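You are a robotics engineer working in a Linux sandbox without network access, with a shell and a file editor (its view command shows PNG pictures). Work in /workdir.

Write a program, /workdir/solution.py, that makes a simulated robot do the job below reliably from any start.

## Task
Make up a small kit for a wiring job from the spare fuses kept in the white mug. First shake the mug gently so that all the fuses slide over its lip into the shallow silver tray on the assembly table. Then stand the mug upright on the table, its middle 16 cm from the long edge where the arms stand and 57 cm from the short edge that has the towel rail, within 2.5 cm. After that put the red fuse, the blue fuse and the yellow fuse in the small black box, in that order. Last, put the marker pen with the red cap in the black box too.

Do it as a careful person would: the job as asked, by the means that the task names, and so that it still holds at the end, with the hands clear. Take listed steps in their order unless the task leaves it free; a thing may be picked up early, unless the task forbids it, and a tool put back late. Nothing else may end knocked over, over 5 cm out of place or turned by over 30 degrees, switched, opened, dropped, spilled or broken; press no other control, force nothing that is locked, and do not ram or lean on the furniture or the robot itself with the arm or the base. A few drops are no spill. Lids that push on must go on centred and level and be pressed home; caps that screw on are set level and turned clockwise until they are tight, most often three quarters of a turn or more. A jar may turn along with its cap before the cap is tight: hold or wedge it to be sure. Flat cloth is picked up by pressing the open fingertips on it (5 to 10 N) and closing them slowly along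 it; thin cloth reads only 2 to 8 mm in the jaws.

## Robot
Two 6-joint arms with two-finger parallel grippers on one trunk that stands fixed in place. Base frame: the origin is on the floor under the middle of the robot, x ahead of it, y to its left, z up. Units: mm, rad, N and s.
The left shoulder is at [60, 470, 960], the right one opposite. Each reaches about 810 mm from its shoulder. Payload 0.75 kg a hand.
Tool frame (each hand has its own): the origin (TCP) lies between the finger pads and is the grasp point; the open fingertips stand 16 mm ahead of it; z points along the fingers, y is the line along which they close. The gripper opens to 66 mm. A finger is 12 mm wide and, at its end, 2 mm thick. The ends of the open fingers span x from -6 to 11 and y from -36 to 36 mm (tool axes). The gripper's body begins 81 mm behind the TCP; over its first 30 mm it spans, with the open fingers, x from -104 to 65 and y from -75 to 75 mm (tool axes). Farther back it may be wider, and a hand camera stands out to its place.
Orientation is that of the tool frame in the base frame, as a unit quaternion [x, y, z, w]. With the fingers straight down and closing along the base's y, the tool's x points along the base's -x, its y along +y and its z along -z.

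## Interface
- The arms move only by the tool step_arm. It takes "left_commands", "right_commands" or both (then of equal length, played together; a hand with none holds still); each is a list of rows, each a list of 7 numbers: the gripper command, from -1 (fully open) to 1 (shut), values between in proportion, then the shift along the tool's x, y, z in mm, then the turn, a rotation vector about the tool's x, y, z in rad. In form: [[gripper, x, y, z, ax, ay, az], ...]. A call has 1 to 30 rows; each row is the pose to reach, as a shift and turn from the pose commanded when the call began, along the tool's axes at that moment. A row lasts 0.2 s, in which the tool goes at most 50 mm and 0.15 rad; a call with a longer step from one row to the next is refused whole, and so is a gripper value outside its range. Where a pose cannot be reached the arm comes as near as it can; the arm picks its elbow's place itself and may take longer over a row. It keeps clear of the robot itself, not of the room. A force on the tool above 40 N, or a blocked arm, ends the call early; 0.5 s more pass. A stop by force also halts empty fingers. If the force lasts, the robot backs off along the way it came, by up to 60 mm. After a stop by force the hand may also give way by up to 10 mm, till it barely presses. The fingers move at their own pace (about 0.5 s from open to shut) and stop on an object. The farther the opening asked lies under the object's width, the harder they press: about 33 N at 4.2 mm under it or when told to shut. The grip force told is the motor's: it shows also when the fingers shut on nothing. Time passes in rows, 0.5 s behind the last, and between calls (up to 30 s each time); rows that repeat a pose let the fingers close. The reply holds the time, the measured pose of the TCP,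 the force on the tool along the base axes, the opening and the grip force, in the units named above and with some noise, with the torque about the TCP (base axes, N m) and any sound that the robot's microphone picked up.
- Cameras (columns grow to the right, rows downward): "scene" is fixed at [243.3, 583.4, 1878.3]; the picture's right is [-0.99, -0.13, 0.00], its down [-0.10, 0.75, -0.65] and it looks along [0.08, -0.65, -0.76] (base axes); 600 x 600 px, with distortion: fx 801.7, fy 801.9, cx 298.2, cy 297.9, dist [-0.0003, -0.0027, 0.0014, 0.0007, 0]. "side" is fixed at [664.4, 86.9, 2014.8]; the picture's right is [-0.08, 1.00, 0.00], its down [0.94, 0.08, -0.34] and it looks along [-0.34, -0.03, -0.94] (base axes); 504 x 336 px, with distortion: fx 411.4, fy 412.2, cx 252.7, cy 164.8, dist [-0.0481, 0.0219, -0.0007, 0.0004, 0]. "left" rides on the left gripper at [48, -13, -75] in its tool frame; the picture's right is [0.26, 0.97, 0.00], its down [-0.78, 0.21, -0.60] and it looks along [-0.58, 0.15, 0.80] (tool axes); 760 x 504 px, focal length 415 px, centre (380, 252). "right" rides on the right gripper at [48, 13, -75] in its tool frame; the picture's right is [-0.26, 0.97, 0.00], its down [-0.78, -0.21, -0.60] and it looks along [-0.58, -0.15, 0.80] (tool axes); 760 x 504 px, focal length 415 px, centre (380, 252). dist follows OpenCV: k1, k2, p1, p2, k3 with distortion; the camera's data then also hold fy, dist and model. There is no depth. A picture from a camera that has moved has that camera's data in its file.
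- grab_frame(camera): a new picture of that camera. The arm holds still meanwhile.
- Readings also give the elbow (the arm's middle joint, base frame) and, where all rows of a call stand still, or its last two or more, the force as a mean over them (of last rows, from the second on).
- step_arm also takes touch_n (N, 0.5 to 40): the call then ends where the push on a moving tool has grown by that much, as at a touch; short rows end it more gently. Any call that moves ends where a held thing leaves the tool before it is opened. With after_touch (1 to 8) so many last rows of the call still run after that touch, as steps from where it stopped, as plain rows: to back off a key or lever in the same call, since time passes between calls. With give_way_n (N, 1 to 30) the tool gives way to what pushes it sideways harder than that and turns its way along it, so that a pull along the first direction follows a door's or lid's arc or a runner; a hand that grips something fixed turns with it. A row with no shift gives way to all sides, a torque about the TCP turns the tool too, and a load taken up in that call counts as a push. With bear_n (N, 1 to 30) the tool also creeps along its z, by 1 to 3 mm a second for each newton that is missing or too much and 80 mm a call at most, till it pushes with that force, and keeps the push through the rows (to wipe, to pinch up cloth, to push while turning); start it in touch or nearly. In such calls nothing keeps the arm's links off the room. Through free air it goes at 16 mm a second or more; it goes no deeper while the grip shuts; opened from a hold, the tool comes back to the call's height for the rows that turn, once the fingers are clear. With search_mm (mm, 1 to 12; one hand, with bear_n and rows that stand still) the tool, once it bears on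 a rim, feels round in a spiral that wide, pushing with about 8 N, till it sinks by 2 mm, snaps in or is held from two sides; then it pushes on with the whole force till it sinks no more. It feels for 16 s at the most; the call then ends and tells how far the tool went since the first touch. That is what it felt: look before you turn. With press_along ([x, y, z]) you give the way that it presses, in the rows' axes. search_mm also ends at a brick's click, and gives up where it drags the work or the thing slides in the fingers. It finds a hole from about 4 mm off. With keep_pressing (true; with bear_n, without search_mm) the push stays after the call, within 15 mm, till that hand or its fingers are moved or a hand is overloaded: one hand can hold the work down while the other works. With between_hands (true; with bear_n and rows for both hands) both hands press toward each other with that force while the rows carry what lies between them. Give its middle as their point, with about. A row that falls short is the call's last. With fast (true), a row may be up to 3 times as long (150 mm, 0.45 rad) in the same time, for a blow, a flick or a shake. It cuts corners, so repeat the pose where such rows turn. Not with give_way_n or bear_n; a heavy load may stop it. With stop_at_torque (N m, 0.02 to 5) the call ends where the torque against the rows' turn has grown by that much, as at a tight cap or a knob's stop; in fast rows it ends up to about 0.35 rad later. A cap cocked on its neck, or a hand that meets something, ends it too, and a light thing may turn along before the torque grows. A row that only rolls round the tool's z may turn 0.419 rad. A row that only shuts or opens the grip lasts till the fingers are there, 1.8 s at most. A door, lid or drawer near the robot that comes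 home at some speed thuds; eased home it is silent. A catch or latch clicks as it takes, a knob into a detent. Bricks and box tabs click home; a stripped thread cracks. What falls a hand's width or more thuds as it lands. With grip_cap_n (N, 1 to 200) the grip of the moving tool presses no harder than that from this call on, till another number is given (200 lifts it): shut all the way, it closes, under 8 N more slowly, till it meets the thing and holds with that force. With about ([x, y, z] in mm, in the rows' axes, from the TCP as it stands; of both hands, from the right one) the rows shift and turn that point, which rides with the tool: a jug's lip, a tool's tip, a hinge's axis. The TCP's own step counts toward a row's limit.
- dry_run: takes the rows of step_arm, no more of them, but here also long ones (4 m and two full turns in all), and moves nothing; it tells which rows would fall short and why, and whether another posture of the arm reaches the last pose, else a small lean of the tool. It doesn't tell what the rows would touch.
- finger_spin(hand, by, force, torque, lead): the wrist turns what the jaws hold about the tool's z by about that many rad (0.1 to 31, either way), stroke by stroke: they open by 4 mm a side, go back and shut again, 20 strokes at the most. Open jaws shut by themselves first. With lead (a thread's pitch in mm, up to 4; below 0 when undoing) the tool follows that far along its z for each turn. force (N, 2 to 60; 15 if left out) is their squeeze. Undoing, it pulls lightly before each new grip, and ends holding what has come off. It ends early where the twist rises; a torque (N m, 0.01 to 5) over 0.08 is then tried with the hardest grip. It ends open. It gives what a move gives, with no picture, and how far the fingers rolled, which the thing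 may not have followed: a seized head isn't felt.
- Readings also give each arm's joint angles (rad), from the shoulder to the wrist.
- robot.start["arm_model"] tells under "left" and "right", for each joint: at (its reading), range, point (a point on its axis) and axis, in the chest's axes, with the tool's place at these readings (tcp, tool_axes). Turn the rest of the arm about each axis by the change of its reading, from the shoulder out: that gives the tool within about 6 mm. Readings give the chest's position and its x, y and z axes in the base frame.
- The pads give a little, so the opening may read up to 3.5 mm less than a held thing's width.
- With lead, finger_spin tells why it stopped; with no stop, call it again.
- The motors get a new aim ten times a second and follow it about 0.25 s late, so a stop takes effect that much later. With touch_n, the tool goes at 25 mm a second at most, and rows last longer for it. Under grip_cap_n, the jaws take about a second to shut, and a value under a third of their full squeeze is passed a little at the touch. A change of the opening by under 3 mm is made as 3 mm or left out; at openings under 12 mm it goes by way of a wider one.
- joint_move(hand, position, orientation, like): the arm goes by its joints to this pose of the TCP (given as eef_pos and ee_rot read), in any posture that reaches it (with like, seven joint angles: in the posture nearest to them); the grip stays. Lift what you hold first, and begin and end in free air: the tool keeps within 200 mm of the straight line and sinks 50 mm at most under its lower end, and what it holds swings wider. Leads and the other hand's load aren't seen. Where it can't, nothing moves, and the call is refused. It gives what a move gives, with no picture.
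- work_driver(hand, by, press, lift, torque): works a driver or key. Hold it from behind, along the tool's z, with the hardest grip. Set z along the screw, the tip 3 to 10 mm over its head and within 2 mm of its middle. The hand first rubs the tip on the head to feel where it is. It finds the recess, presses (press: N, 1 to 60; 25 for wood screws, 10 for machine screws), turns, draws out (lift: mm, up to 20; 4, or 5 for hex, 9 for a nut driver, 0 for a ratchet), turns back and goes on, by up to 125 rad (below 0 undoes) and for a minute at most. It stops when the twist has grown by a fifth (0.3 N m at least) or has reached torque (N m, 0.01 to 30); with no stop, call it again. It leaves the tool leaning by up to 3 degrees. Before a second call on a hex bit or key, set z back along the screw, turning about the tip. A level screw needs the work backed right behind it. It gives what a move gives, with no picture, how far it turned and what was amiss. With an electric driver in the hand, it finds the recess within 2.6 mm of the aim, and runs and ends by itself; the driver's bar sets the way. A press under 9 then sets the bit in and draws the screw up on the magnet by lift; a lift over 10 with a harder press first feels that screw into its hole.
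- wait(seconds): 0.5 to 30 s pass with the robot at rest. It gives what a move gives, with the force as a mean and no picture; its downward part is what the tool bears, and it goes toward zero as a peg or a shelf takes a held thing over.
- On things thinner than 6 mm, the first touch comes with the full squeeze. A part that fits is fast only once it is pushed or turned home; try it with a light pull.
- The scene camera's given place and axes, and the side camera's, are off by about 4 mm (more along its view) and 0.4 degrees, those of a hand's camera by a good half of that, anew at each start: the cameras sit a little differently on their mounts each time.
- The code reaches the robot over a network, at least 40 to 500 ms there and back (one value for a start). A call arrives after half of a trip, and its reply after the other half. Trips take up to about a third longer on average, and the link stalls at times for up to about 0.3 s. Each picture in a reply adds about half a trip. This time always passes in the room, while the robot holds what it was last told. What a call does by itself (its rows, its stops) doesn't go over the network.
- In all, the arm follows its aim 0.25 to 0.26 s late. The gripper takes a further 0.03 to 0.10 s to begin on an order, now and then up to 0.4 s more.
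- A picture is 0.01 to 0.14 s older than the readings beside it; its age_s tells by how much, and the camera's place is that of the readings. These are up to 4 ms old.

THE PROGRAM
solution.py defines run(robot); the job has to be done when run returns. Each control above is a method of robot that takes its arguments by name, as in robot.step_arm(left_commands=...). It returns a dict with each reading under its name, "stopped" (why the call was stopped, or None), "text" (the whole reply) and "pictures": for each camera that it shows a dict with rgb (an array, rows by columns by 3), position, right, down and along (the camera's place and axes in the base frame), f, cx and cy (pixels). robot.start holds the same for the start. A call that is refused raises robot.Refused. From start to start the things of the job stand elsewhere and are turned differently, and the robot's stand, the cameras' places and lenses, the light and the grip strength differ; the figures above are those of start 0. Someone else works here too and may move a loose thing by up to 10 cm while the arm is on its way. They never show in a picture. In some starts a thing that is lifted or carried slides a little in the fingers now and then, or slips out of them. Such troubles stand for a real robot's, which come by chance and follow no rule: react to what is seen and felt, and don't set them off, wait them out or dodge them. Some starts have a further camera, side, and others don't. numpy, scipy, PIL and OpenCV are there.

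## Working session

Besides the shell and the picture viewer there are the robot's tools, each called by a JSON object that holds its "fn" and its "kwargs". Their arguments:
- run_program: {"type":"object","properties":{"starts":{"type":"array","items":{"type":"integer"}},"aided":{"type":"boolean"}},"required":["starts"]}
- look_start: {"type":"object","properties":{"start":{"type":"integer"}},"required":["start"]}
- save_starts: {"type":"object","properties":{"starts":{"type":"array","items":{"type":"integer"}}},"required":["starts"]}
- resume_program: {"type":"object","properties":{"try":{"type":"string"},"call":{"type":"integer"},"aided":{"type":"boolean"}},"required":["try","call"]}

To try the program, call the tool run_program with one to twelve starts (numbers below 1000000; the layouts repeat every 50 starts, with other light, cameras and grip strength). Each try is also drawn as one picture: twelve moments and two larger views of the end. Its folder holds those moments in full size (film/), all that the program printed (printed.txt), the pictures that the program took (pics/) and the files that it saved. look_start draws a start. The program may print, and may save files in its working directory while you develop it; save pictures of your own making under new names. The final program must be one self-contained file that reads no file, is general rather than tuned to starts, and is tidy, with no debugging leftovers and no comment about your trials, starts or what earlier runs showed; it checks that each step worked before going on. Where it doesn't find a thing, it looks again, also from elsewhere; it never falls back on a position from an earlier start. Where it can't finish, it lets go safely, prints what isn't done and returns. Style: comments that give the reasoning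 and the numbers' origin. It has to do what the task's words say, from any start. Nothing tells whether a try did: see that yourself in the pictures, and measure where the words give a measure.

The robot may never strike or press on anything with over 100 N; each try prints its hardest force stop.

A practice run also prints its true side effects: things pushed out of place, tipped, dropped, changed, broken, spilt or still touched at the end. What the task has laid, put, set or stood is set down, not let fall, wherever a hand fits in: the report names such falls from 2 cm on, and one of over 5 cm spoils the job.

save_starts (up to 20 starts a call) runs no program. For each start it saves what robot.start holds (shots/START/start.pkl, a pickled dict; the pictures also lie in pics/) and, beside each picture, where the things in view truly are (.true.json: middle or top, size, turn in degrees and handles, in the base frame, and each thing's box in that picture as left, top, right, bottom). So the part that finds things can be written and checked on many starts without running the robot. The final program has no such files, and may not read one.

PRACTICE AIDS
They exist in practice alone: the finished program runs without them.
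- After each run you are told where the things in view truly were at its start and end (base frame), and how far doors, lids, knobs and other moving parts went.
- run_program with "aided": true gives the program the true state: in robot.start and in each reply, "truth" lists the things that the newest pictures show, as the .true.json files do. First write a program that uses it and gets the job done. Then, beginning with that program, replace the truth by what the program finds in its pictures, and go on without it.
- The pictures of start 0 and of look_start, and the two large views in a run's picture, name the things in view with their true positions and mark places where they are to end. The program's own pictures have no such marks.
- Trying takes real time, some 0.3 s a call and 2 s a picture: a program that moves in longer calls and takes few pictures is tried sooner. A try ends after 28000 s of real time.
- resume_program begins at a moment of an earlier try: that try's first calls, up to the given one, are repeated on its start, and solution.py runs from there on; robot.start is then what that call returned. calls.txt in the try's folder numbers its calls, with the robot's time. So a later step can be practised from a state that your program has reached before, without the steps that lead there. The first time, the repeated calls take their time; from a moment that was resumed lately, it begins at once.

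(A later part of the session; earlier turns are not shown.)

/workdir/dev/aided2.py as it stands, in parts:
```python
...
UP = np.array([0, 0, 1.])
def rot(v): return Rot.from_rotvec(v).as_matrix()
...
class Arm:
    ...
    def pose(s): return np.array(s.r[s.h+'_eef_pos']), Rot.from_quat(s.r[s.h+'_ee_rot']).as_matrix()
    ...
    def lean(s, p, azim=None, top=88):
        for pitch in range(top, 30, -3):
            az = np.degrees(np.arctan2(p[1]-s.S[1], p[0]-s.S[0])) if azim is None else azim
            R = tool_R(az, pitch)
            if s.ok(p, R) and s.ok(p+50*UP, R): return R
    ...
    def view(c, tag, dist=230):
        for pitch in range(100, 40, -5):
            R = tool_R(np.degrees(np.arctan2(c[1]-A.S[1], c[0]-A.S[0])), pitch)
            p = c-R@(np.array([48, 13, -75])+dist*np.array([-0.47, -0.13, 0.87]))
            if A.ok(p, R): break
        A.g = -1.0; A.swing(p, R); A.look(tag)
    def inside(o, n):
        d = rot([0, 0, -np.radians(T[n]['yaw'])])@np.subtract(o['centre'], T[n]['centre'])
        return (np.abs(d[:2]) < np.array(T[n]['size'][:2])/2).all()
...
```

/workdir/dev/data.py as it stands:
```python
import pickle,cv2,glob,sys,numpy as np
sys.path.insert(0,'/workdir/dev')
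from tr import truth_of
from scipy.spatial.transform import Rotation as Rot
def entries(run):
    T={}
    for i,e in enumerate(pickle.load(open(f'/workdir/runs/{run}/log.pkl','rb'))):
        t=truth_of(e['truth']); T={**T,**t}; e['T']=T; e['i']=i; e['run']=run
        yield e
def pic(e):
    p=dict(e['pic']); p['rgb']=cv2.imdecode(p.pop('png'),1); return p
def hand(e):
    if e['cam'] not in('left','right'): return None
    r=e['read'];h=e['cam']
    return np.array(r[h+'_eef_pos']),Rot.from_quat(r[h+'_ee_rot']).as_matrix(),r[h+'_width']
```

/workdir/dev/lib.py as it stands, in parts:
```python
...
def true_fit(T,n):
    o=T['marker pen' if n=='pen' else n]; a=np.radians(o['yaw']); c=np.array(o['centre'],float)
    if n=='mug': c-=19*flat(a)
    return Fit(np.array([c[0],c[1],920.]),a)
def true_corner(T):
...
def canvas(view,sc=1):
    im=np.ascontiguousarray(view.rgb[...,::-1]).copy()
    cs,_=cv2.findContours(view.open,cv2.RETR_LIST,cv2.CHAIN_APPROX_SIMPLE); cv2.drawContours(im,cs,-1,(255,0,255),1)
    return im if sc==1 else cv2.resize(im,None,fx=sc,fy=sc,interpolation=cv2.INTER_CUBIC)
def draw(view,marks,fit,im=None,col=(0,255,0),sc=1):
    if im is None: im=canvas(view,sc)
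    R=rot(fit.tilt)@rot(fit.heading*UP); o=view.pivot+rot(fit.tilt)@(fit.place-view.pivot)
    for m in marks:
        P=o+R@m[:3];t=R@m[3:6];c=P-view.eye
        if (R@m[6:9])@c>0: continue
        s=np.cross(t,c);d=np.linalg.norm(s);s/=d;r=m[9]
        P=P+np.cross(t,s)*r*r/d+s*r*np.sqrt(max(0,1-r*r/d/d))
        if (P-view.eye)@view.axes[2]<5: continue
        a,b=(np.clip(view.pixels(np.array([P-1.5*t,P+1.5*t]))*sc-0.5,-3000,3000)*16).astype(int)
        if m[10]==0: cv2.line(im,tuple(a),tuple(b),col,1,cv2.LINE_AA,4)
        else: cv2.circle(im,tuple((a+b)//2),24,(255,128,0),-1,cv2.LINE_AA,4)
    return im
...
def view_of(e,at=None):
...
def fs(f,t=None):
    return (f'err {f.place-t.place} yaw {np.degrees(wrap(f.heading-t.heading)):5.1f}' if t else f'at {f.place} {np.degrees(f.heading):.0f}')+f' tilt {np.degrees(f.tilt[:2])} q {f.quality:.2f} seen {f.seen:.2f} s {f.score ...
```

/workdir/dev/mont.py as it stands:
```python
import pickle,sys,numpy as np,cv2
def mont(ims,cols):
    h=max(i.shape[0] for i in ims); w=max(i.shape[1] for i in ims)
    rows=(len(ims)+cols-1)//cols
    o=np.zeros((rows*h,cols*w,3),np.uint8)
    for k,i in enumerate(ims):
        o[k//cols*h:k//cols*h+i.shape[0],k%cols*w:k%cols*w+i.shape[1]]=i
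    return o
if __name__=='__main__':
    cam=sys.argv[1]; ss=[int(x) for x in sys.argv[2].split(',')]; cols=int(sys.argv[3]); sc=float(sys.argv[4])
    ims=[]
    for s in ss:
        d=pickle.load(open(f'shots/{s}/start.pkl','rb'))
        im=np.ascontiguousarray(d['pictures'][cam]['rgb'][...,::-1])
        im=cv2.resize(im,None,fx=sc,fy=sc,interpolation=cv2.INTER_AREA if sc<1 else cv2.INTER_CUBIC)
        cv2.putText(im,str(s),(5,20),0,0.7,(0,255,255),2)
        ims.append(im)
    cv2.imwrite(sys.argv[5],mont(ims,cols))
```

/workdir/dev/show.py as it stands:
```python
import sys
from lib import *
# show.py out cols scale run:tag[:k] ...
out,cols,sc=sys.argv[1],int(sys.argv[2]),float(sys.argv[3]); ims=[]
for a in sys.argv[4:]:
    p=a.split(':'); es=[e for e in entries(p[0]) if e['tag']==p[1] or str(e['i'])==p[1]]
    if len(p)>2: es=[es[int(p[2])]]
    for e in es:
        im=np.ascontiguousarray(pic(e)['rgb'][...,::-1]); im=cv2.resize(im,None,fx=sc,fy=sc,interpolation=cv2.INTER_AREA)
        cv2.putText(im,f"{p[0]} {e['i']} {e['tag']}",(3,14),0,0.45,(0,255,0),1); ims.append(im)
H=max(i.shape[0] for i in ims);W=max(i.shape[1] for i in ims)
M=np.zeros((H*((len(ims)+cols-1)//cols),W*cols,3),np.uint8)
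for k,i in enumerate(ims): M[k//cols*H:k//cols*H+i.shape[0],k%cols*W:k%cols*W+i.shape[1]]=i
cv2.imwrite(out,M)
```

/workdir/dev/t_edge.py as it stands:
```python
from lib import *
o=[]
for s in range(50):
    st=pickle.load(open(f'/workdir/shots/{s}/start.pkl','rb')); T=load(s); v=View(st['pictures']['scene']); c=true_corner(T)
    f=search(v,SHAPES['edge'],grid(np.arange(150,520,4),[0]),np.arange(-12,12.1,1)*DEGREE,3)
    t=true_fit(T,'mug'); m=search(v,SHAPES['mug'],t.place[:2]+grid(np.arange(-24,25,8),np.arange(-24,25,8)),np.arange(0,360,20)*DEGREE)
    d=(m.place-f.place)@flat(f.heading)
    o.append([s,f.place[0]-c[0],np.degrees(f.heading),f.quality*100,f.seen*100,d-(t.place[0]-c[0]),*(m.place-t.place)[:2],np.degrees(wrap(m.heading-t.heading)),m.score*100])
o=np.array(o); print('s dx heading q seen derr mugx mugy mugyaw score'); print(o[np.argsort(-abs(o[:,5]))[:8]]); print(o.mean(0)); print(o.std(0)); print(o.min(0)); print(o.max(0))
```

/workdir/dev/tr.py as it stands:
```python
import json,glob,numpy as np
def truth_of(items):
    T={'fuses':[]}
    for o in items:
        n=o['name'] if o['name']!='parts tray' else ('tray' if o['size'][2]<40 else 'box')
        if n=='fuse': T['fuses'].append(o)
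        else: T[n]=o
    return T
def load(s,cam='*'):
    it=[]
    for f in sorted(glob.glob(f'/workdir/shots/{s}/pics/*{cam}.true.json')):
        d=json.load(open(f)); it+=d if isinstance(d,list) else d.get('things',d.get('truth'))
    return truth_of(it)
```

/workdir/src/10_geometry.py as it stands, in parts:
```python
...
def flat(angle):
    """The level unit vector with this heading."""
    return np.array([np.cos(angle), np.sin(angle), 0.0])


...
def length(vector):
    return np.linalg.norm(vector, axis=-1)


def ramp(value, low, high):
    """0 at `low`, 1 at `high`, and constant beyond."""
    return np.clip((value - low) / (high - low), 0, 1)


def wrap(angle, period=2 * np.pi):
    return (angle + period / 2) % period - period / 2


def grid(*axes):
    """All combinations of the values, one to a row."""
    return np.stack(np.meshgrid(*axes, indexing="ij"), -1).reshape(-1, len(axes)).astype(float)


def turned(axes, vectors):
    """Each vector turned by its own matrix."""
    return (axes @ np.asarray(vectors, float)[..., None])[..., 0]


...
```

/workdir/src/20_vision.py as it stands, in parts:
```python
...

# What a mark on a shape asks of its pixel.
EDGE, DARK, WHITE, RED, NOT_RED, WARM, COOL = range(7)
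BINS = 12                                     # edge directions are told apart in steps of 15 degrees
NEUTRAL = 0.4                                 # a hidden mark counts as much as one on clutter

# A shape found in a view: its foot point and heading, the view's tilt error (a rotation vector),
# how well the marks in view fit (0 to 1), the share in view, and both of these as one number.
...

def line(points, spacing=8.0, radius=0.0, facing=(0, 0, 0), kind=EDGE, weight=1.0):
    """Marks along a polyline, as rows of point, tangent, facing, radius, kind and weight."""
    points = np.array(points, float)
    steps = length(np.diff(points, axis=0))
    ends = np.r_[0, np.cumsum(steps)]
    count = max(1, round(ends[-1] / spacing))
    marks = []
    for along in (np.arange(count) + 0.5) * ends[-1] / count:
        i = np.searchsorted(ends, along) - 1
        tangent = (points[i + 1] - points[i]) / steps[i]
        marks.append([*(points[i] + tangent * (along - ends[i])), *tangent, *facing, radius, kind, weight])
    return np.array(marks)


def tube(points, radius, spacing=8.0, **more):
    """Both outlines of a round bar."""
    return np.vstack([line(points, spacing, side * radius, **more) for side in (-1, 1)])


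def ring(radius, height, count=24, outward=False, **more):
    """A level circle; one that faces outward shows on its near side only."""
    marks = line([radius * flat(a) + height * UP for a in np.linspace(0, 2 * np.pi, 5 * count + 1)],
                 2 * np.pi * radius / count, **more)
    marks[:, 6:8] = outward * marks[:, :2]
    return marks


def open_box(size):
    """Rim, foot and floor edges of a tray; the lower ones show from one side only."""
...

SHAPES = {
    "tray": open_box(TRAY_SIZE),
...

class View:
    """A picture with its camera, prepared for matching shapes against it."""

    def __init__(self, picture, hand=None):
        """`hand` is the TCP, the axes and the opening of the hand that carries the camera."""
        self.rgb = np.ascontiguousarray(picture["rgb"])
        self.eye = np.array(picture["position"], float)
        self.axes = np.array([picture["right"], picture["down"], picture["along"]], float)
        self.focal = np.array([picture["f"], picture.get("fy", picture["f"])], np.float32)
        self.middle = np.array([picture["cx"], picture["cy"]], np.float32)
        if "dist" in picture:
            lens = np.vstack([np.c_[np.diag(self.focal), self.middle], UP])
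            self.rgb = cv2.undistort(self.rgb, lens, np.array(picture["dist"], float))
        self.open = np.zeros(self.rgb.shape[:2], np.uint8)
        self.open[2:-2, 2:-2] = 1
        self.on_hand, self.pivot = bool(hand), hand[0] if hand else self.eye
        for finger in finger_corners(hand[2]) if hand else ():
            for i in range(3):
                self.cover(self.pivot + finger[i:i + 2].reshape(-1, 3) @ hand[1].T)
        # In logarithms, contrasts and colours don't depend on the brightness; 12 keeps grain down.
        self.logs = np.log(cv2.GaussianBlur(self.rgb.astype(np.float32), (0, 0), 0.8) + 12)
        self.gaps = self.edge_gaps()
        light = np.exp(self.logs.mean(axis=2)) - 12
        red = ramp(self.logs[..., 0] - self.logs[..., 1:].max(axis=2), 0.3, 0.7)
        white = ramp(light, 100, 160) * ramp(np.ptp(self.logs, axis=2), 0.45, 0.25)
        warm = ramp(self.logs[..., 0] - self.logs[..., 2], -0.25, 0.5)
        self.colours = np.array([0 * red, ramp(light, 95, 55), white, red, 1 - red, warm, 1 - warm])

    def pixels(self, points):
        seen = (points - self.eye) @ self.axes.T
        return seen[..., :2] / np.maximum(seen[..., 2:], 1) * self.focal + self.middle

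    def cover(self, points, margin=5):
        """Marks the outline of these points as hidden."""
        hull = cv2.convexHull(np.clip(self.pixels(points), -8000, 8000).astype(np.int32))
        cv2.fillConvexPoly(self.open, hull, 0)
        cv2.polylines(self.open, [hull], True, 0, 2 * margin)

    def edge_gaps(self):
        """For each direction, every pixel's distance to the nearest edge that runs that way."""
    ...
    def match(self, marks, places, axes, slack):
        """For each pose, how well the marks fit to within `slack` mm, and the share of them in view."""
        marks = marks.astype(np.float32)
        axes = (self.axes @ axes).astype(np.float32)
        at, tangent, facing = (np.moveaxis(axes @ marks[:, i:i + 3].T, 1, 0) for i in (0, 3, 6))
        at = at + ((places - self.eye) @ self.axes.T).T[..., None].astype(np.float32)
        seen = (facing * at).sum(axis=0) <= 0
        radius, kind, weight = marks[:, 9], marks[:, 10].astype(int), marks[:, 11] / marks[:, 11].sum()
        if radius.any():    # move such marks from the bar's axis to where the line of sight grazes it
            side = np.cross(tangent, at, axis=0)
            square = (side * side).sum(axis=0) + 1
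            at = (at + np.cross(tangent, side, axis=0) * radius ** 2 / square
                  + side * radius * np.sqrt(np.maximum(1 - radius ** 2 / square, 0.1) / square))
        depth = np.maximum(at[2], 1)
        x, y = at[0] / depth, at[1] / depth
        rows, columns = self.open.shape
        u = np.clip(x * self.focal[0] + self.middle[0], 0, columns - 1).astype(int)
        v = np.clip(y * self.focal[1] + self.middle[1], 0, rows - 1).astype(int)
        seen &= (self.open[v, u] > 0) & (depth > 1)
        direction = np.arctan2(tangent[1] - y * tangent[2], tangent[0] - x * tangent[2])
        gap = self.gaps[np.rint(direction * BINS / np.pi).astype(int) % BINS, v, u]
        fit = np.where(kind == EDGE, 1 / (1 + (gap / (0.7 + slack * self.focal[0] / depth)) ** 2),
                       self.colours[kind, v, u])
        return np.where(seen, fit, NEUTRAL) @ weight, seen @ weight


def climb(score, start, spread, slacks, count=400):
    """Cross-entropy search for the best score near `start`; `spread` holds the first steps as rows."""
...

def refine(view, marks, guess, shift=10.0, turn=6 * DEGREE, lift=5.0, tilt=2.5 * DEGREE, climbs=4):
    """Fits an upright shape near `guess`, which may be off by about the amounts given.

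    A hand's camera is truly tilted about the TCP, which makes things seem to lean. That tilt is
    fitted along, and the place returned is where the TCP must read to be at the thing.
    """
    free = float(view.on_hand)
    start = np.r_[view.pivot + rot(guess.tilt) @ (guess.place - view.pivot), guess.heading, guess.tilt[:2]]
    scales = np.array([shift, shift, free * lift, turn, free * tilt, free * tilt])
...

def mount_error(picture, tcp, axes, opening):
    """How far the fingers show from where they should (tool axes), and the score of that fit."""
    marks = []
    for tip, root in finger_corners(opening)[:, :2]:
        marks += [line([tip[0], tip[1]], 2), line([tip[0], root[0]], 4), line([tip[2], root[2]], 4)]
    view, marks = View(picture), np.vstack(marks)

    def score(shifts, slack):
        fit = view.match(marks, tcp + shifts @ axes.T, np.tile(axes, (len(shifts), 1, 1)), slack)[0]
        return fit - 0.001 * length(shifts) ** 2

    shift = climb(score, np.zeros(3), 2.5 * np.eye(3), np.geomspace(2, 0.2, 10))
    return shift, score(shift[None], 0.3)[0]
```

View /workdir/v/a.png

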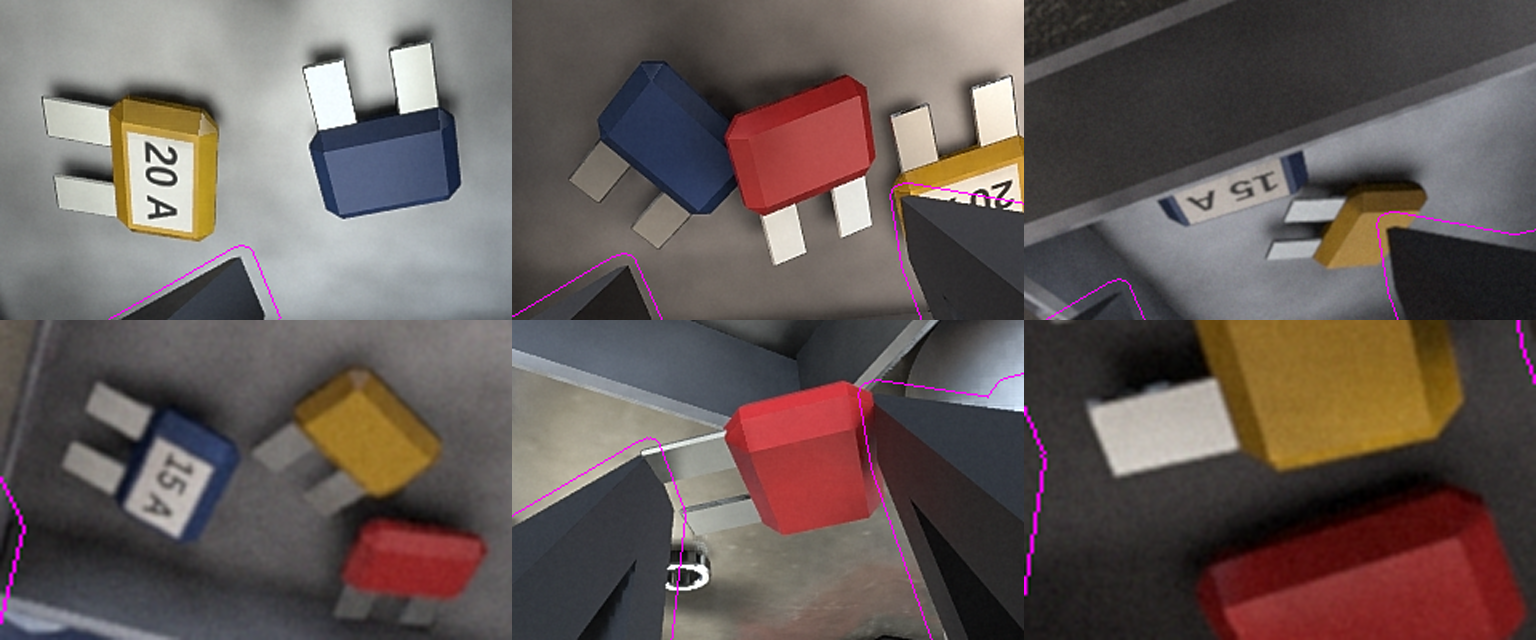

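```bash
cd /workdir && python - <<'EOF'
s=open('src/20_vision.py').read()
a=s.index("# What a mark on"); b=s.index("BINS = 12")
s=s[:a]+'''# What a mark on a shape asks of its pixel: an edge, or a colour. A negative kind asks for its absence.
EDGE, DARK, WHITE, WARM, RED, BLUE, YELLOW = range(7)
FUSES = {"red fuse": RED, "blue fuse": BLUE, "yellow fuse": YELLOW}    # in the task's order
'''+s[b:]
a=s.index("# A shape found in"); b=s.index("def line(")
s=s[:a]+'''
class Fit(namedtuple("Fit", "place heading tilt quality seen score", defaults=(0 * UP, 0, 0, 0))):
    """A shape found in a view, with how well the marks in view fit (0 to 1), their share of all
    marks, and both as one score. The tilt (a rotation vector) is a fuse's or the pen's own; for a
    thing that stands on the table it is the camera's error."""

    @property
    def axes(self):
        return rot(self.tilt) @ rot(self.heading * UP)


'''+s[b:]
a=s.index("SHAPES = {"); b=s.index("class View")
s=s[:a]+'''def fuse_shape(colour):
    """A chamfered slab shows the outline of a round bar laid along its rim, as long as its +z faces
    the camera. Only its border is coloured for sure: one face carries a white label."""
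    x, y, _ = FUSE_BODY / 2 - 4.2
    rim = [(x, y, 0), (x, -y, 0), (-x, -y, 0), (-x, y, 0), (x, y, 0)]
    blades = [line([(x, 11, 0), (x, 10 + BLADE, 0), (x + 7.5, 10 + BLADE, 0), (x + 7.5, 11, 0)], 3, weight=0.5)
              for x in (-11.5, 4)]
    return np.vstack([line(rim, 2.5, 4.2), line(rim, 2.5, 3, kind=colour), line(rim, 2.5, 5.7, kind=-colour), *blades])


SHAPES = {
    **{name: fuse_shape(colour) for name, colour in FUSES.items()},
    "tray": open_box(TRAY_SIZE),
    "box": np.vstack([open_box(BOX_SIZE), ring(45, 50, 12, kind=DARK, weight=2)]),
    "mug": np.vstack([ring(39.5, 95), ring(35.3, 94.5, weight=0.5), ring(38, 2, outward=True),
                      tube([(0, 0, 5), (0, 0, 85)], MUG_RADIUS, 7), tube(HANDLE, 4.5, 6),
                      line(HANDLE, kind=WHITE), ring(37, 94, 12, kind=WHITE, weight=2)]),
    # The red cap lies toward the pen's +x; its other end has a short red plug.
    "pen": np.vstack([tube([(22, 0, 0), (66, 0, 0)], 9), tube([(-60, 0, 0), (20, 0, 0)], 8.3, weight=0.5),
                      line([(67, -6, 0), (67, 6, 0)], 4), line([(-67, -5, 0), (-67, 5, 0)], 4),
                      line([(26, 0, 0), (64, 0, 0)], kind=RED, weight=3),
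                      tube([(26, 0, 0), (64, 0, 0)], 17, 20, kind=-RED),
                      line([(-64, 0, 0), (-62, 0, 0)], kind=RED, weight=2),
                      line([(-54, 0, 0), (14, 0, 0)], 12, kind=WHITE, weight=1.5)]),
    # The table lies toward +x of its long edge and toward -y of the short edge with the towel rail.
    # Its top is warmer in colour than the floor.
    "edge": line([(0, -500, 0), (0, 500, 0)]),
    "corner": np.vstack([line([(0, -200, 0), (0, 0, 0), (200, 0, 0)], 5),
                         line([(15, -200, 0), (15, -15, 0), (100, -15, 0)], 10, kind=WARM),
                         line([(-30, -200, 0), (-30, 15, 0), (25, 15, 0)], 10, kind=-WARM)]),
}


'''+s[b:]
a=s.index("        self.logs = np.log("); b=s.index("    def pixels(")
s=s[:a]+'''        self.logs = np.log(cv2.GaussianBlur(self.rgb.astype(np.float32), (0, 0), 0.8) + 12)
        self.gaps = self.edge_gaps()
        red, green, blue = np.moveaxis(self.logs, 2, 0)
        light = np.exp(self.logs.mean(axis=2)) - 12
        self.colours = np.array([
            0 * light, ramp(light, 95, 55), ramp(light, 100, 160) * ramp(np.ptp(self.logs, axis=2), 0.45, 0.25),
            ramp(red - blue, -0.25, 0.5), ramp(red - green - abs(green - blue), 0.2, 0.65),
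            ramp(blue - red, 0.15, 0.55), ramp(green - blue, 0.35, 0.8)])

'''+s[b:]
s=s.replace('''        fit = np.where(kind == EDGE, 1 / (1 + (gap / (0.7 + slack * self.focal[0] / depth)) ** 2),
                       self.colours[kind, v, u])
''','''        fit = np.where(kind == EDGE, 1 / (1 + (gap / (0.7 + slack * self.focal[0] / depth)) ** 2),
                       abs(self.colours[abs(kind), v, u] - (kind < 0)))
''')
s=s.replace('''    def cover(self''','''    def on_level(self, pixels, height):
        """The points at this height that show at these pixels."""
        rays = np.c_[(pixels - self.middle) / self.focal, np.ones(len(pixels))] @ self.axes
        return self.eye + rays * (height - self.eye[2]) / np.minimum(rays[:, 2:], -1e-3)

    def level(self, tilt):
        """Takes a tilt error that a fit has shown out of the camera's pose."""
        self.eye, self.axes = self.pivot + rot(-tilt) @ (self.eye - self.pivot), self.axes @ rot(tilt)

    def cover(self''')
a=s.index("def refine("); b=s.index("def mount_error")
s=s[:a]+'''def refine(view, name, guess, shift=10.0, turn=6 * DEGREE, lift=5.0, tilt=2.5 * DEGREE, climbs=4):
    """Fits a shape near `guess`, which may be off by about the amounts given.

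    A hand's camera is truly tilted about the TCP, which makes standing things seem to lean. That
    tilt is fitted along, and the place returned is where the TCP must read to be at the thing.
    Fuses and the pen may truly lean, but mostly lie flat.
    """
    marks, loose, free = SHAPES[name], name == "pen" or name in FUSES, float(view.on_hand)
    pivot, likely_tilt = (guess.place, 0 * UP) if loose else (view.pivot, guess.tilt)
    start = np.r_[pivot + rot(guess.tilt) @ (guess.place - pivot), guess.heading, guess.tilt[:2]]
    scales = np.array([shift, shift, free * lift, turn, free * tilt, free * tilt])
    spread = np.vstack([np.diag(np.minimum(scales * [1, 1, 1, 1, 1.5, 1.5], [3, 3, 2, 0.15, 0.25, 0.25])),
                        np.r_[free * 0.025 * (guess.place - view.eye), 0, 0, 0]])

    def unpack(tries):
        tilts = tries[:, 4:] @ np.eye(2, 3)
        places = tries[:, :3] if loose else pivot + turned(rot(-tilts), tries[:, :3] - pivot)
        return places, tilts, rot(tilts) @ rot(tries[:, 3:4] * UP)

    def score(tries, slack):
        places, tilts, axes = unpack(tries)
        errors = np.c_[(places - guess.place) / [shift, shift, lift], (tries[:, 3] - guess.heading) / turn,
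                       length(tilts - likely_tilt) / tilt]
        return view.match(marks, tries[:, :3], axes, slack)[0] - 0.012 * np.log1p(errors ** 2 / 2).sum(axis=1)

    tries = start + RANDOM.normal(size=(500 * climbs, 6)) * scales * (climbs > 1)
    slacks = np.geomspace(3, 0.5, 16 if free else 8) * (0.5 if name in FUSES else 1)
    starts = tries[np.argsort(-score(tries, slacks[0]))[:climbs]]
    tops = np.array([climb(score, one, spread, slacks) for one in starts])
    best = tops[[score(tops, 2 * slacks[-1]).argmax()]]
    places, tilts, axes = unpack(best)
    (fit,), (seen,) = view.match(marks, best[:, :3], axes, 2 * slacks[-1])
    quality = NEUTRAL + (fit - NEUTRAL) / max(seen, 0.1)
    return Fit(places[0], best[0, 3], tilts[0], quality, seen, score(best, 2 * slacks[-1])[0])


def search(view, name, places, headings, tilts=((0, 0),), slack=5.0, keep=5, **doubts):
    """Tries a shape at all these places, headings and tilts, and refines the best few."""
    a, b, c = grid(*(range(len(part)) for part in (places, headings, tilts))).astype(int).T
    tries = np.c_[np.array(places)[a], np.array(headings)[b], np.array(tilts)[c], 0 * a]
    for step, share in ((5 if len(tries) > 8000 else 1, 0.08), (1, 0.3)):
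        scores = [view.match(SHAPES[name][::step], part[:, :3], rot(part[:, 4:]) @ rot(part[:, 3:4] * UP), slack)[0]
                  for part in np.array_split(tries, len(tries) // 2000 + 1)]
        tries = tries[np.argsort(-np.concatenate(scores))[:max(200, int(share * len(tries)))]]
    fits = []
    while len(tries) and len(fits) < keep:
        guess = Fit(tries[0, :3], tries[0, 3], tries[0, 4:])
        fits.append(refine(view, name, guess, 30, 30 * DEGREE, climbs=1, **doubts))
        apart = tries - tries[0]
        tries = tries[(length(apart[:, :2]) > 14) | (abs(wrap(apart[:, 3])) > 0.3) | (length(apart[:, 4:]) > 0.3)]
    return max(fits, key=lambda fit: fit.score)


def find_fuse(view, name, floor, inside):
    """The fuse of this colour on a floor at this height, among the points that `inside` accepts."""
    rows, columns = view.open.shape
    pixels = grid(range(0, columns, 3), range(0, rows, 3)).astype(int)
    points = view.on_level(pixels, floor + FUSE_BODY[2] / 2)
    colour = (view.colours[FUSES[name]] * view.open)[pixels[:, 1], pixels[:, 0]] * inside(points)
    strongest = np.argsort(-colour)[:600]
    points, colour = points[strongest], np.maximum(colour[strongest] - 0.4, 0)
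    if colour.sum() < 1:
        return None
    near = length(points[:, None] - points) < 20
    middle = np.average(points, axis=0, weights=colour * near[(near @ colour).argmax()])
    tilts = [lean * flat(way)[:2] for lean in (0.6, 1.3) for way in np.arange(6) * np.pi / 3]
    return search(view, name, middle + grid(range(-8, 9, 4), range(-8, 9, 4), [0]), np.arange(18) * 20 * DEGREE,
                  [(0, 0), *tilts], slack=1.5, keep=8, lift=3.0, tilt=6 * DEGREE)


def find_long_edge(view):
    """The table's near edge. The stand has edges along it, but no straight metre lies farther out."""
    tries = grid(np.arange(150, 520, 2), [0], [TABLE], np.arange(-10, 10, 0.25) * DEGREE)
    fit, seen = view.match(SHAPES["edge"], tries[:, :3], rot(tries[:, 3:] * UP), 1.5)
    quality = NEUTRAL + (fit - NEUTRAL) / np.maximum(seen, 0.4)
    outermost = tries[quality > 0.72 * quality.max(), 0].max()
    best = tries[np.argmax(quality * (tries[:, 0] > outermost - 6))]
    return Fit(best[:3], best[3], quality=quality.max())


'''+s[b:]
open('src/20_vision.py','w').write(s)
s=open('dev/lib.py').read()
s=s.replace("return Fit(np.array([c[0],c[1],920.]),a)","return Fit(np.array([c[0],c[1],c[2] if n=='pen' else 920.]),a)")
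s=s.replace("def draw(view,marks,fit,im=None,col=(0,255,0),sc=1):\n","def draw(view,name,fit,im=None,col=(0,255,0),sc=1):\n    marks=SHAPES[name]\n").replace("o=view.pivot+rot(fit.tilt)@(fit.place-view.pivot)","o=fit.place if name=='pen' or name in FUSES else view.pivot+rot(fit.tilt)@(fit.place-view.pivot)").replace("else: cv2.circle","elif name not in FUSES: cv2.circle")
open('dev/lib.py','w').write(s)
s=open('dev/t_edge.py').read()
s=s.replace("search(v,SHAPES['edge'],grid(np.arange(150,520,4),[0]),np.arange(-12,12.1,1)*DEGREE,3)","find_long_edge(v)").replace("SHAPES['mug'],t.place[:2]+grid(np.arange(-24,25,8),np.arange(-24,25,8))","'mug',t.place+grid(np.arange(-24,25,8),np.arange(-24,25,8),[0])")
open('dev/t_edge.py','w').write(s)
EOF
cd dev; cat > t_fuse.py <<'EOF'
from lib import *
ims=[]
for run in sys.argv[2:]:
    for e in entries(run):
        if e['tag'] not in('tray_far','fuse_hover'): continue
        v=view_of(e); t=true_fit(e['T'],'tray'); t0=time.time()
        if e['tag']=='tray_far':
            t=search(v,'tray',t.place+grid(np.arange(-24,25,8),np.arange(-24,25,8),[0]),t.heading+np.arange(-2,3)*5*DEGREE); v.level(t.tilt); out=fs(t,true_fit(e['T'],'tray'))
        else: out=''
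        ins=lambda P:(abs((P-t.place)@rot(t.heading*UP))[:,:2]<TRAY_SIZE[:2]/2+5).all(1)
        im=canvas(v,2); P=[]; print(run[4:],e['i'],e['tag'],out)
        for n in FUSES:
            f=find_fuse(v,n,t.place[2]+FLOOR,ins)
            if f is None: continue
            c=f.place+6*f.axes[:,1]; o=min(e['T']['fuses'],key=lambda o:length(o['centre']-c))
            d=c-o['centre']-(t.place-true_fit(e['T'],'tray').place)
            print('    ',n[0],d,'yaw %.0f tilt %.0f/%d q %.2f seen %.2f s %.2f'%(np.degrees(wrap(f.heading-np.radians(o['yaw']),np.pi/2)),np.degrees(length(f.tilt)),o['tilt'],f.quality,f.seen,f.score),'z',o['centre'][2])
            draw(v,n,f,im,sc=2); P.append(v.pixels(f.place)*2)
        if P:
            c=np.clip(np.mean(P,0),[300,200],[1220,800]).astype(int); k=1 if e['tag']=='fuse_hover' else 0.55
            ims.append(cv2.resize(im[c[1]-int(200*k):c[1]+int(200*k),c[0]-int(300*k):c[0]+int(300*k)],(390,260),interpolation=cv2.INTER_AREA))
print('%.1f'%(time.time()-t0))
cv2.imwrite('../v/a.png',mont([ims[i] for i in eval(sys.argv[1])],4))
EOF
export OMP_NUM_THREADS=1 OPENBLAS_NUM_THREADS=1; python t_edge.py > /tmp/e.txt & python t_fuse.py "[0,1,2,3,6,7,8,9,12,13,14,15]" 011_start{2,4,6}; wait; cat /tmp/e.txt
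```

```text
start2 24 tray_far err [ 1.  -1.5 -4.2] yaw  -4.5 tilt [-0.2 -0.6] q 0.91 seen 0.77 s 0.78
     r [ 3.  -3.  -0.4] yaw -3 tilt 4/180 q 0.94 seen 1.00 s 0.94 z 928.0
     b [0.1 2.6 0.9] yaw -6 tilt 3/180 q 0.94 seen 1.00 s 0.94 z 928.0
     y [ 0.3 -2.3  0.6] yaw -5 tilt 5/0 q 0.85 seen 1.00 s 0.85 z 928.0
start2 25 fuse_hover 
     r [-2.2  1.  -0. ] yaw -3 tilt 2/180 q 0.98 seen 0.83 s 0.88 z 928.0
start2 32 tray_far err [ 0.3 -0.3 -3.8] yaw  -4.7 tilt [-0.6 -0.6] q 0.93 seen 0.76 s 0.80
     b [ 0.6  3.  -1. ] yaw -5 tilt 1/180 q 0.94 seen 1.00 s 0.94 z 928.0
     y [ 0.5 -2.6  1.4] yaw -5 tilt 3/0 q 0.86 seen 1.00 s 0.86 z 928.0
start2 33 fuse_hover 
     b [-1.4  1.4 -0.4] yaw -4 tilt 2/180 q 0.93 seen 1.00 s 0.93 z 928.0
     y [-0.1 -2.9 -1.6] yaw -4 tilt 3/0 q 0.94 seen 1.00 s 0.94 z 928.0
start2 39 tray_far err [ 2.4  0.3 -1.9] yaw  -4.3 tilt [-1.1 -0.1] q 0.91 seen 0.76 s 0.79
     y [-0.2 -1.6  0.9] yaw -3 tilt 3/0 q 0.87 seen 1.00 s 0.86 z 928.0
start2 40 fuse_hover 
     y [-9.9  5.6 -5.4] yaw -16 tilt 46/0 q 0.92 seen 0.97 s 0.85 z 928.0
start4 24 tray_far err [-3.5  3.4 -0.4] yaw   0.5 tilt [1.7 0. ] q 0.91 seen 0.73 s 0.77
     r [ 5.1  4.  -4.5] yaw -1 tilt 9/168 q 0.91 seen 1.00 s 0.90 z 932.0
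     b [ 7.   3.3 -5.7] yaw 1 tilt 14/15 q 0.86 seen 1.00 s 0.84 z 932.0
     y [1.7 0.9 0.1] yaw 3 tilt 2/180 q 0.91 seen 1.00 s 0.91 z 928.0
start4 25 fuse_hover 
     r [-3.1  2.7  1.9] yaw 1 tilt 10/168 q 0.95 seen 0.95 s 0.89 z 932.0
     b [-7.3 -0.6 -4.2] yaw -36 tilt 38/15 q 0.91 seen 1.00 s 0.88 z 932.0
     y [ 0.8 12.9  0.6] yaw 9 tilt 43/180 q 1.00 seen 0.59 s 0.71 z 928.0
start4 32 tray_far err [-2.7  4.3 -0.7] yaw   0.8 tilt [1.6 0.2] q 0.90 seen 0.74 s 0.77
     b [ 4.5  2.  -2.2] yaw 1 tilt 4/0 q 0.84 seen 1.00 s 0.84 z 928.0
     y [ 2.5  1.7 -2. ] yaw 1 tilt 2/180 q 0.92 seen 1.00 s 0.92 z 928.0
start4 33 fuse_hover 
     b [  9.5 -15.    0.6] yaw 27 tilt 34/180 q 0.71 seen 1.00 s 0.67 z 928.0
     y [-4.8  9.9 -5.2] yaw 30 tilt 35/180 q 0.84 seen 0.95 s 0.77 z 928.0
start4 36 tray_far err [-3.4  5.2 -4.4] yaw   1.2 tilt [ 2.  -0.8] q 0.90 seen 0.71 s 0.75
     b [ 2.7  0.1 -0.8] yaw 1 tilt 6/0 q 0.85 seen 1.00 s 0.85 z 928.0
     y [ 1.  -0.2 -0.1] yaw 2 tilt 4/180 q 0.90 seen 1.00 s 0.90 z 928.0
start4 37 fuse_hover 
     b [-0.6 20.5  0.2] yaw 1 tilt 27/0 q 0.78 seen 1.00 s 0.74 z 928.0
     y [-4.8 13.1 -8.8] yaw 28 tilt 39/180 q 0.83 seen 1.00 s 0.78 z 928.0
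start4 40 tray_far err [-4.3  6.2  0.4] yaw   0.4 tilt [ 1.  -0.2] q 0.90 seen 0.73 s 0.76
     b [ 4.9  2.  -4.3] yaw 1 tilt 2/0 q 0.84 seen 1.00 s 0.83 z 928.0
     y [ 2.9  1.3 -2.7] yaw 2 tilt 2/180 q 0.89 seen 1.00 s 0.88 z 928.0
start4 41 fuse_hover 
     b [1.4 5.1 1.3] yaw 1 tilt 0/0 q 0.89 seen 0.78 s 0.78 z 928.0
     y [0.  5.8 0.9] yaw 0 tilt 3/180 q 0.95 seen 1.00 s 0.95 z 928.0
start4 47 tray_far err [-3.4  6.6  2. ] yaw   0.2 tilt [0.6 0.2] q 0.89 seen 0.74 s 0.76
     b [ 5.   2.1 -5.2] yaw -0 tilt 2/0 q 0.84 seen 1.00 s 0.83 z 928.0
start4 48 fuse_hover 
     b [-2.  13.8  2.2] yaw 3 tilt 37/0 q 0.73 seen 1.00 s 0.68 z 928.0
start6 24 tray_far err [ 2.6  9.4 -4.2] yaw  -2.4 tilt [-1.1 -3.4] q 0.92 seen 0.76 s 0.78
     r [ 2.9  0.7 -4.5] yaw 0 tilt 17/159 q 0.96 seen 1.00 s 0.94 z 933.0
     b [-0.2 -0.6 -0.5] yaw -1 tilt 2/180 q 0.85 seen 1.00 s 0.85 z 928.0
     y [ 2.2 -0.   0.8] yaw -2 tilt 2/0 q 0.86 seen 1.00 s 0.86 z 928.0
start6 25 fuse_hover 
     r [ 4.1  8.3 -4.9] yaw -1 tilt 11/159 q 0.97 seen 1.00 s 0.96 z 933.0
     b [1.6 8.9 0.2] yaw -1 tilt 2/180 q 0.88 seen 1.00 s 0.88 z 928.0
     y [6.  0.4 1.1] yaw -11 tilt 67/0 q 0.87 seen 0.87 s 0.76 z 928.0
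start6 28 tray_far err [ 0.5  6.6 -4.5] yaw  -2.1 tilt [-0.3 -3.6] q 0.93 seen 0.73 s 0.78
     r [1.3 0.7 0.7] yaw -1 tilt 2/180 q 0.99 seen 1.00 s 0.99 z 928.0
     b [0.1 0.1 0.3] yaw -2 tilt 1/180 q 0.94 seen 1.00 s 0.94 z 928.0
     y [ 3.   0.7 -0.9] yaw -0 tilt 3/0 q 0.91 seen 1.00 s 0.90 z 928.0
start6 29 fuse_hover 
     r [ 2.1  9.4 -0. ] yaw -0 tilt 4/180 q 0.99 seen 1.00 s 0.99 z 928.0
     b [1.1 9.1 1.4] yaw -2 tilt 4/180 q 0.95 seen 0.99 s 0.94 z 928.0
     y [ 3.4 11.9  3.5] yaw 22 tilt 85/0 q 0.87 seen 0.78 s 0.71 z 928.0
start6 32 tray_far err [ 1.9 10.5 -3. ] yaw  -2.6 tilt [-1.5 -3.2] q 0.91 seen 0.73 s 0.76
     r [ 1.3 -0.6  0.4] yaw -1 tilt 2/180 q 0.98 seen 1.00 s 0.98 z 928.0
     b [-0.5 -1.1 -0.1] yaw -0 tilt 4/180 q 0.93 seen 1.00 s 0.93 z 928.0
     y [3.1 0.  0. ] yaw -1 tilt 5/0 q 0.90 seen 1.00 s 0.90 z 928.0
start6 33 fuse_hover 
     r [13.1  5.   0.7] yaw 42 tilt 78/180 q 0.97 seen 0.45 s 0.61 z 928.0
     b [ 2.7  7.8 -0.7] yaw -1 tilt 3/180 q 0.99 seen 1.00 s 0.99 z 928.0
start6 36 tray_far err [-0.1  7.2 -3.3] yaw  -1.7 tilt [-0.6 -3.8] q 0.92 seen 0.74 s 0.77
     r [ 1.7  0.5 -0.1] yaw -1 tilt 1/180 q 0.98 seen 1.00 s 0.98 z 928.0
     b [ 0.7  1.  -1. ] yaw -1 tilt 5/180 q 0.92 seen 1.00 s 0.92 z 928.0
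     y [ 2.9  0.6 -1.4] yaw -3 tilt 4/0 q 0.90 seen 1.00 s 0.90 z 928.0
start6 37 fuse_hover 
     r [13.1  3.4  0.9] yaw -44 tilt 80/180 q 0.96 seen 0.47 s 0.61 z 928.0
     b [ 3.5  6.7 -1.7] yaw -1 tilt 3/180 q 0.98 seen 1.00 s 0.98 z 928.0
start6 40 tray_far err [-2.7  9.6 -5.8] yaw  -2.4 tilt [-1. -5.] q 0.93 seen 0.75 s 0.78
     r [ 1.3 -0.7  0.7] yaw -2 tilt 4/180 q 0.97 seen 1.00 s 0.97 z 928.0
     b [ 0.1 -0.4 -1.3] yaw -2 tilt 4/180 q 0.92 seen 1.00 s 0.92 z 928.0
     y [ 2.7  0.  -0.4] yaw -2 tilt 2/0 q 0.89 seen 1.00 s 0.89 z 928.0
start6 41 fuse_hover 
     r [-4.  18.9 -3. ] yaw -40 tilt 68/180 q 0.78 seen 0.72 s 0.61 z 928.0
     y [ 1.8  9.  -2.3] yaw -0 tilt 4/0 q 0.94 seen 1.00 s 0.94 z 928.0
1.4
s dx heading q seen derr mugx mugy mugyaw score
[[ 36.    2.   -2.8  71.2   0.  -21.9 -11.1   0.1  -0.6  70.5]
 [  6.    8.   -0.8  96.2   0.   -6.7   3.    1.5  -2.2  73.8]
 [  8.   -2.   -0.2  79.8   0.   -6.7  -8.1  10.7  -1.5  75.2]
 [ 28.   20.    0.2  92.7   0.   -6.2  13.2   7.6  -8.9  73.2]
 [  5.    8.    0.5  89.4   0.   -5.7   1.2   2.9  -0.9  76. ]
 [ 46.    2.    0.5  91.2   0.   -5.6  -4.8   2.7  -1.4  77.7]
 [ 21.   12.   -0.2  91.6   0.   -5.5   7.    4.1  -4.4  76.4]
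 [ 13.    0.    0.2  93.    0.   -5.4  -6.3   5.2  -2.   73. ]]
[24.5  2.4 -0.1 91.5  0.  -4.2 -1.6  0.5 -2.1 71.7]
[14.4  5.5  0.5  5.2  0.   2.9  4.9  4.8 11.4  3.7]
[  0.  -16.   -2.8  71.2   0.  -21.9 -14.6 -11.4 -79.8  62. ]
[49.  20.   0.8 99.6  0.   1.4 13.2 14.4  4.4 79. ]
```

View /workdir/v/a.png

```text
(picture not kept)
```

```bash
cd /workdir && python - <<'EOF'
s=open('src/20_vision.py').read()
a=s.index("    outermost = tries["); b=s.index("def mount_error")
s=s[:a]+'''    quality *= abs(tries[:, 3] - tries[quality.argmax(), 3]) < 0.8 * DEGREE    # they are all parallel
    outermost = tries[quality > 0.72 * quality.max(), 0].max()
    best = np.argmax(quality * (tries[:, 0] > outermost - 12))
    return Fit(tries[best, :3], tries[best, 3], quality=quality[best])


'''+s[b:]
open('src/20_vision.py','w').write(s)
EOF
cd dev; export OMP_NUM_THREADS=1 OPENBLAS_NUM_THREADS=1; python t_edge.py > /tmp/e.txt & python show.py ../v/a.png 4 0.5 011_start2:47 011_start2:48 011_start2:50 011_start2:51 011_start2:52 011_start2:54 011_start2:28 011_start2:30 011_start6:pen_hover 011_start6:pen_lifted 011_start6:penbox_hover 011_start6:box_after:-1; python - <<'EOF'
import pickle,numpy as np
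np.set_printoptions(precision=0,suppress=True,linewidth=200)
d=pickle.load(open('/workdir/runs/012_start2/joints.pkl','rb'))
pa=None
for x in d[:34]:
    a,m=x[2].copy(),x[3].copy(); a[2]-=a[1]; m[2]-=m[1]
    if pa is not None: print(x[0][:5],'daim',1000*(a-pa),'dmeas',1000*(m-pm),'lag',1000*(m-a))
    pa,pm=a,m
EOF
wait; cat /tmp/e.txt
```

```text
z-30 daim [   0.   -4.  104.   -0. -100.    0.] dmeas [  -3.    1.   95.    1. -100.   -3.] lag [ 2.  5. -6.  4.  2.  1.]
z-15 daim [  0.   2.  48.   0. -50.  -0.] dmeas [ -1.   1.  47.  -1. -46.  -1.] lag [ 1.  4. -6.  3.  6. -0.]
z-10 daim [  0.   3.  31.   0. -33.   0.] dmeas [ -0.  -1.  31.  -1. -33.  -0.] lag [ 1.  1. -6.  2.  6. -1.]
z-5 daim [  0.   2.  15.   0. -17.  -0.] dmeas [  0.  -1.  17.   1. -18.   0.] lag [ 1. -2. -4.  3.  4. -0.]
z-3 daim [  0.   1.   9.   0. -10.   0.] dmeas [ -1.   1.   9.   0. -10.  -1.] lag [ 0. -2. -3.  3.  4. -1.]
z3 daim [ 0. -1. -9. -0. 10. -0.] dmeas [ 0. -0.  1. -1.  1.  0.] lag [ 1. -1.  7.  2. -5. -0.]
z5 daim [  0.  -2. -15.  -0.  17.   0.] dmeas [-1.  0. -8. -1. 16. -2.] lag [-1.  1. 13.  1. -5. -2.]
z10 daim [  0.  -3. -31.  -0.  33.  -0.] dmeas [ -1.   0. -28.   2.  35.   1.] lag [-1.  4. 16.  3. -4. -1.]
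z30 daim [  0.  -1. -98.  -0. 100.   0.] dmeas [   1.   -1. -105.   -3.  101.   -1.] lag [-0.  4.  9.  1. -2. -2.]
wait daim [0. 0. 0. 0. 0. 0.] dmeas [ 0.  0. -4.  1.  1.  0.] lag [-0.  4.  6.  1. -1. -2.]
rand daim [ 56.   8. -22. -38.  27.  32.] dmeas [ 50.  -1. -16. -35.  24.  26.] lag [-6. -5. 12.  5. -4. -8.]
rand daim [-25. -14.  17.  21. -48.  -8.] dmeas [-17.   2.   1.  16. -44.   2.] lag [ 1. 10. -5. -0.  1.  2.]
rand daim [-31.  -6.  17.  25.  20. -23.] dmeas [-30.   0.   7.  25.  21. -23.] lag [  2.  17. -16.  -1.   2.   3.]
rand daim [ -8. -13. -24.  68.  45. -19.] dmeas [-11.  -6.  -2.  70.  39. -25.] lag [-2. 24.  7.  2. -3. -3.]
rand daim [ 11.  84. -88. -74.  80.  48.] dmeas [  4.  55. -87. -66.  83.  45.] lag [-9. -5.  8. 10. -1. -6.]
rand daim [  -7.  -54.  122.   -1. -163.  -40.] dmeas [   1.  -26.  108.   -4. -159.  -39.] lag [-1. 23. -6.  7.  4. -5.]
rand daim [-30.  -4. -19.   1.  15.   1.] dmeas [-27.  -9.  -0.  -1.   5.   3.] lag [ 2. 18. 12.  4. -6. -3.]
swing daim [  31.  413. -594.    4.  167.    8.] dmeas [  23.  394. -599.    3.  170.   10.] lag [-7. -0.  7.  4. -3. -1.]
z-30 daim [   0.  -19.  130.   -0. -111.   -1.] dmeas [   1.   -0.  112.    1. -103.   -1.] lag [ -5.  19. -11.   5.   5.  -2.]
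z-15 daim [  0.  -4.  57.  -0. -52.  -0.] dmeas [  0.  -1.  59.   1. -53.  -2.] lag [-5. 22. -9.  6.  4. -4.]
z-10 daim [  0.  -1.  35.   0. -34.  -0.] dmeas [  1.   0.  38.  -1. -35.   1.] lag [-4. 23. -5.  4.  3. -3.]
z-5 daim [  0.  -0.  17.   0. -17.  -0.] dmeas [  0.  -0.  14.  -0. -14.   0.] lag [-3. 23. -8.  4.  6. -3.]
z-3 daim [  0.   0.  10.   0. -10.  -0.] dmeas [ -0.  -0.  11.   0. -11.  -1.] lag [-4. 23. -7.  4.  5. -3.]
z3 daim [  0.  -0. -10.  -0.  10.   0.] dmeas [ 0. -2.  3. -0. -1.  0.] lag [-4. 21.  6.  4. -6. -3.]
z5 daim [  0.   0. -17.  -0.  17.   0.] dmeas [ -0.   1. -12.   2.  18.  -0.] lag [-4. 22. 11.  6. -5. -3.]
z10 daim [  0.   1. -35.  -0.  34.   0.] dmeas [  0.  -2. -28.  -1.  32.  -1.] lag [-4. 19. 18.  6. -7. -5.]
z30 daim [   0.   12. -119.    0.  106.    1.] dmeas [   1.    1. -136.   -1.  113.    2.] lag [-3.  8.  0.  4. -0. -3.]
wait daim [0. 0. 0. 0. 0. 0.] dmeas [-0.  0. -2.  1.  0. -0.] lag [-3.  8. -2.  5.  0. -4.]
rand daim [  2.  43. -52.  13.  47. -39.] dmeas [  2.  35. -49.  12.  49. -30.] lag [-3.  0.  1.  4.  2.  6.]
rand daim [  3. -28.  50. -14. -58.  34.] dmeas [  4.   0.  37. -12. -52.  27.] lag [ -2.  28. -12.   6.   8.  -1.]
rand daim [  -4. -123.  179.  -18. -129.   15.] dmeas [  -1. -122.  184.  -16. -132.   12.] lag [ 1. 29. -7.  7.  6. -4.]
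rand daim [   9.  158. -241.    2.  186.  -16.] dmeas [   3.  125. -225.   -2.  179.  -15.] lag [-5. -5.  9.  3. -1. -2.]
rand daim [-14. -75. 104.  18. -78. -10.] dmeas [ -6. -36.  84.  13. -69.  -4.] lag [  3.  34. -10.  -1.   7.   3.]
s dx heading q seen derr mugx mugy mugyaw score
[[ 46.    2.    0.5  76.5   0.   -5.6  -4.8   2.7  -1.4  77.7]
 [ 21.   12.   -0.2  90.1   0.   -5.5   7.    4.1  -4.4  76.4]
 [ 13.    0.    0.2  86.2   0.   -5.4  -6.3   5.2  -2.   73. ]
 [  0.    0.   -0.8  88.7   0.   -5.4  -4.4  -0.5   3.   75.3]
 [ 40.    6.    0.2  89.6   0.   -5.4  -0.4   2.7   4.4  67.9]
 [ 36.  -14.    0.8  69.2   0.    5.3 -11.1   0.1  -0.6  70.5]
 [ 30.    6.    0.   85.9   0.   -5.1   0.9   1.4  -4.2  72.2]
 [ 49.   10.    0.2  79.6   0.   -5.    4.7 -11.4  -3.9  68.5]]
[24.5  1.4 -0.  85.6  0.  -3.  -1.6  0.5 -2.1 71.7]
[14.4  5.7  0.3  5.9  0.   2.2  4.9  4.8 11.4  3.7]
[  0.  -16.   -0.8  69.2   0.   -5.6 -14.6 -11.4 -79.8  62. ]
[49.  14.   0.8 96.6  0.   5.3 13.2 14.4  4.4 79. ]
```

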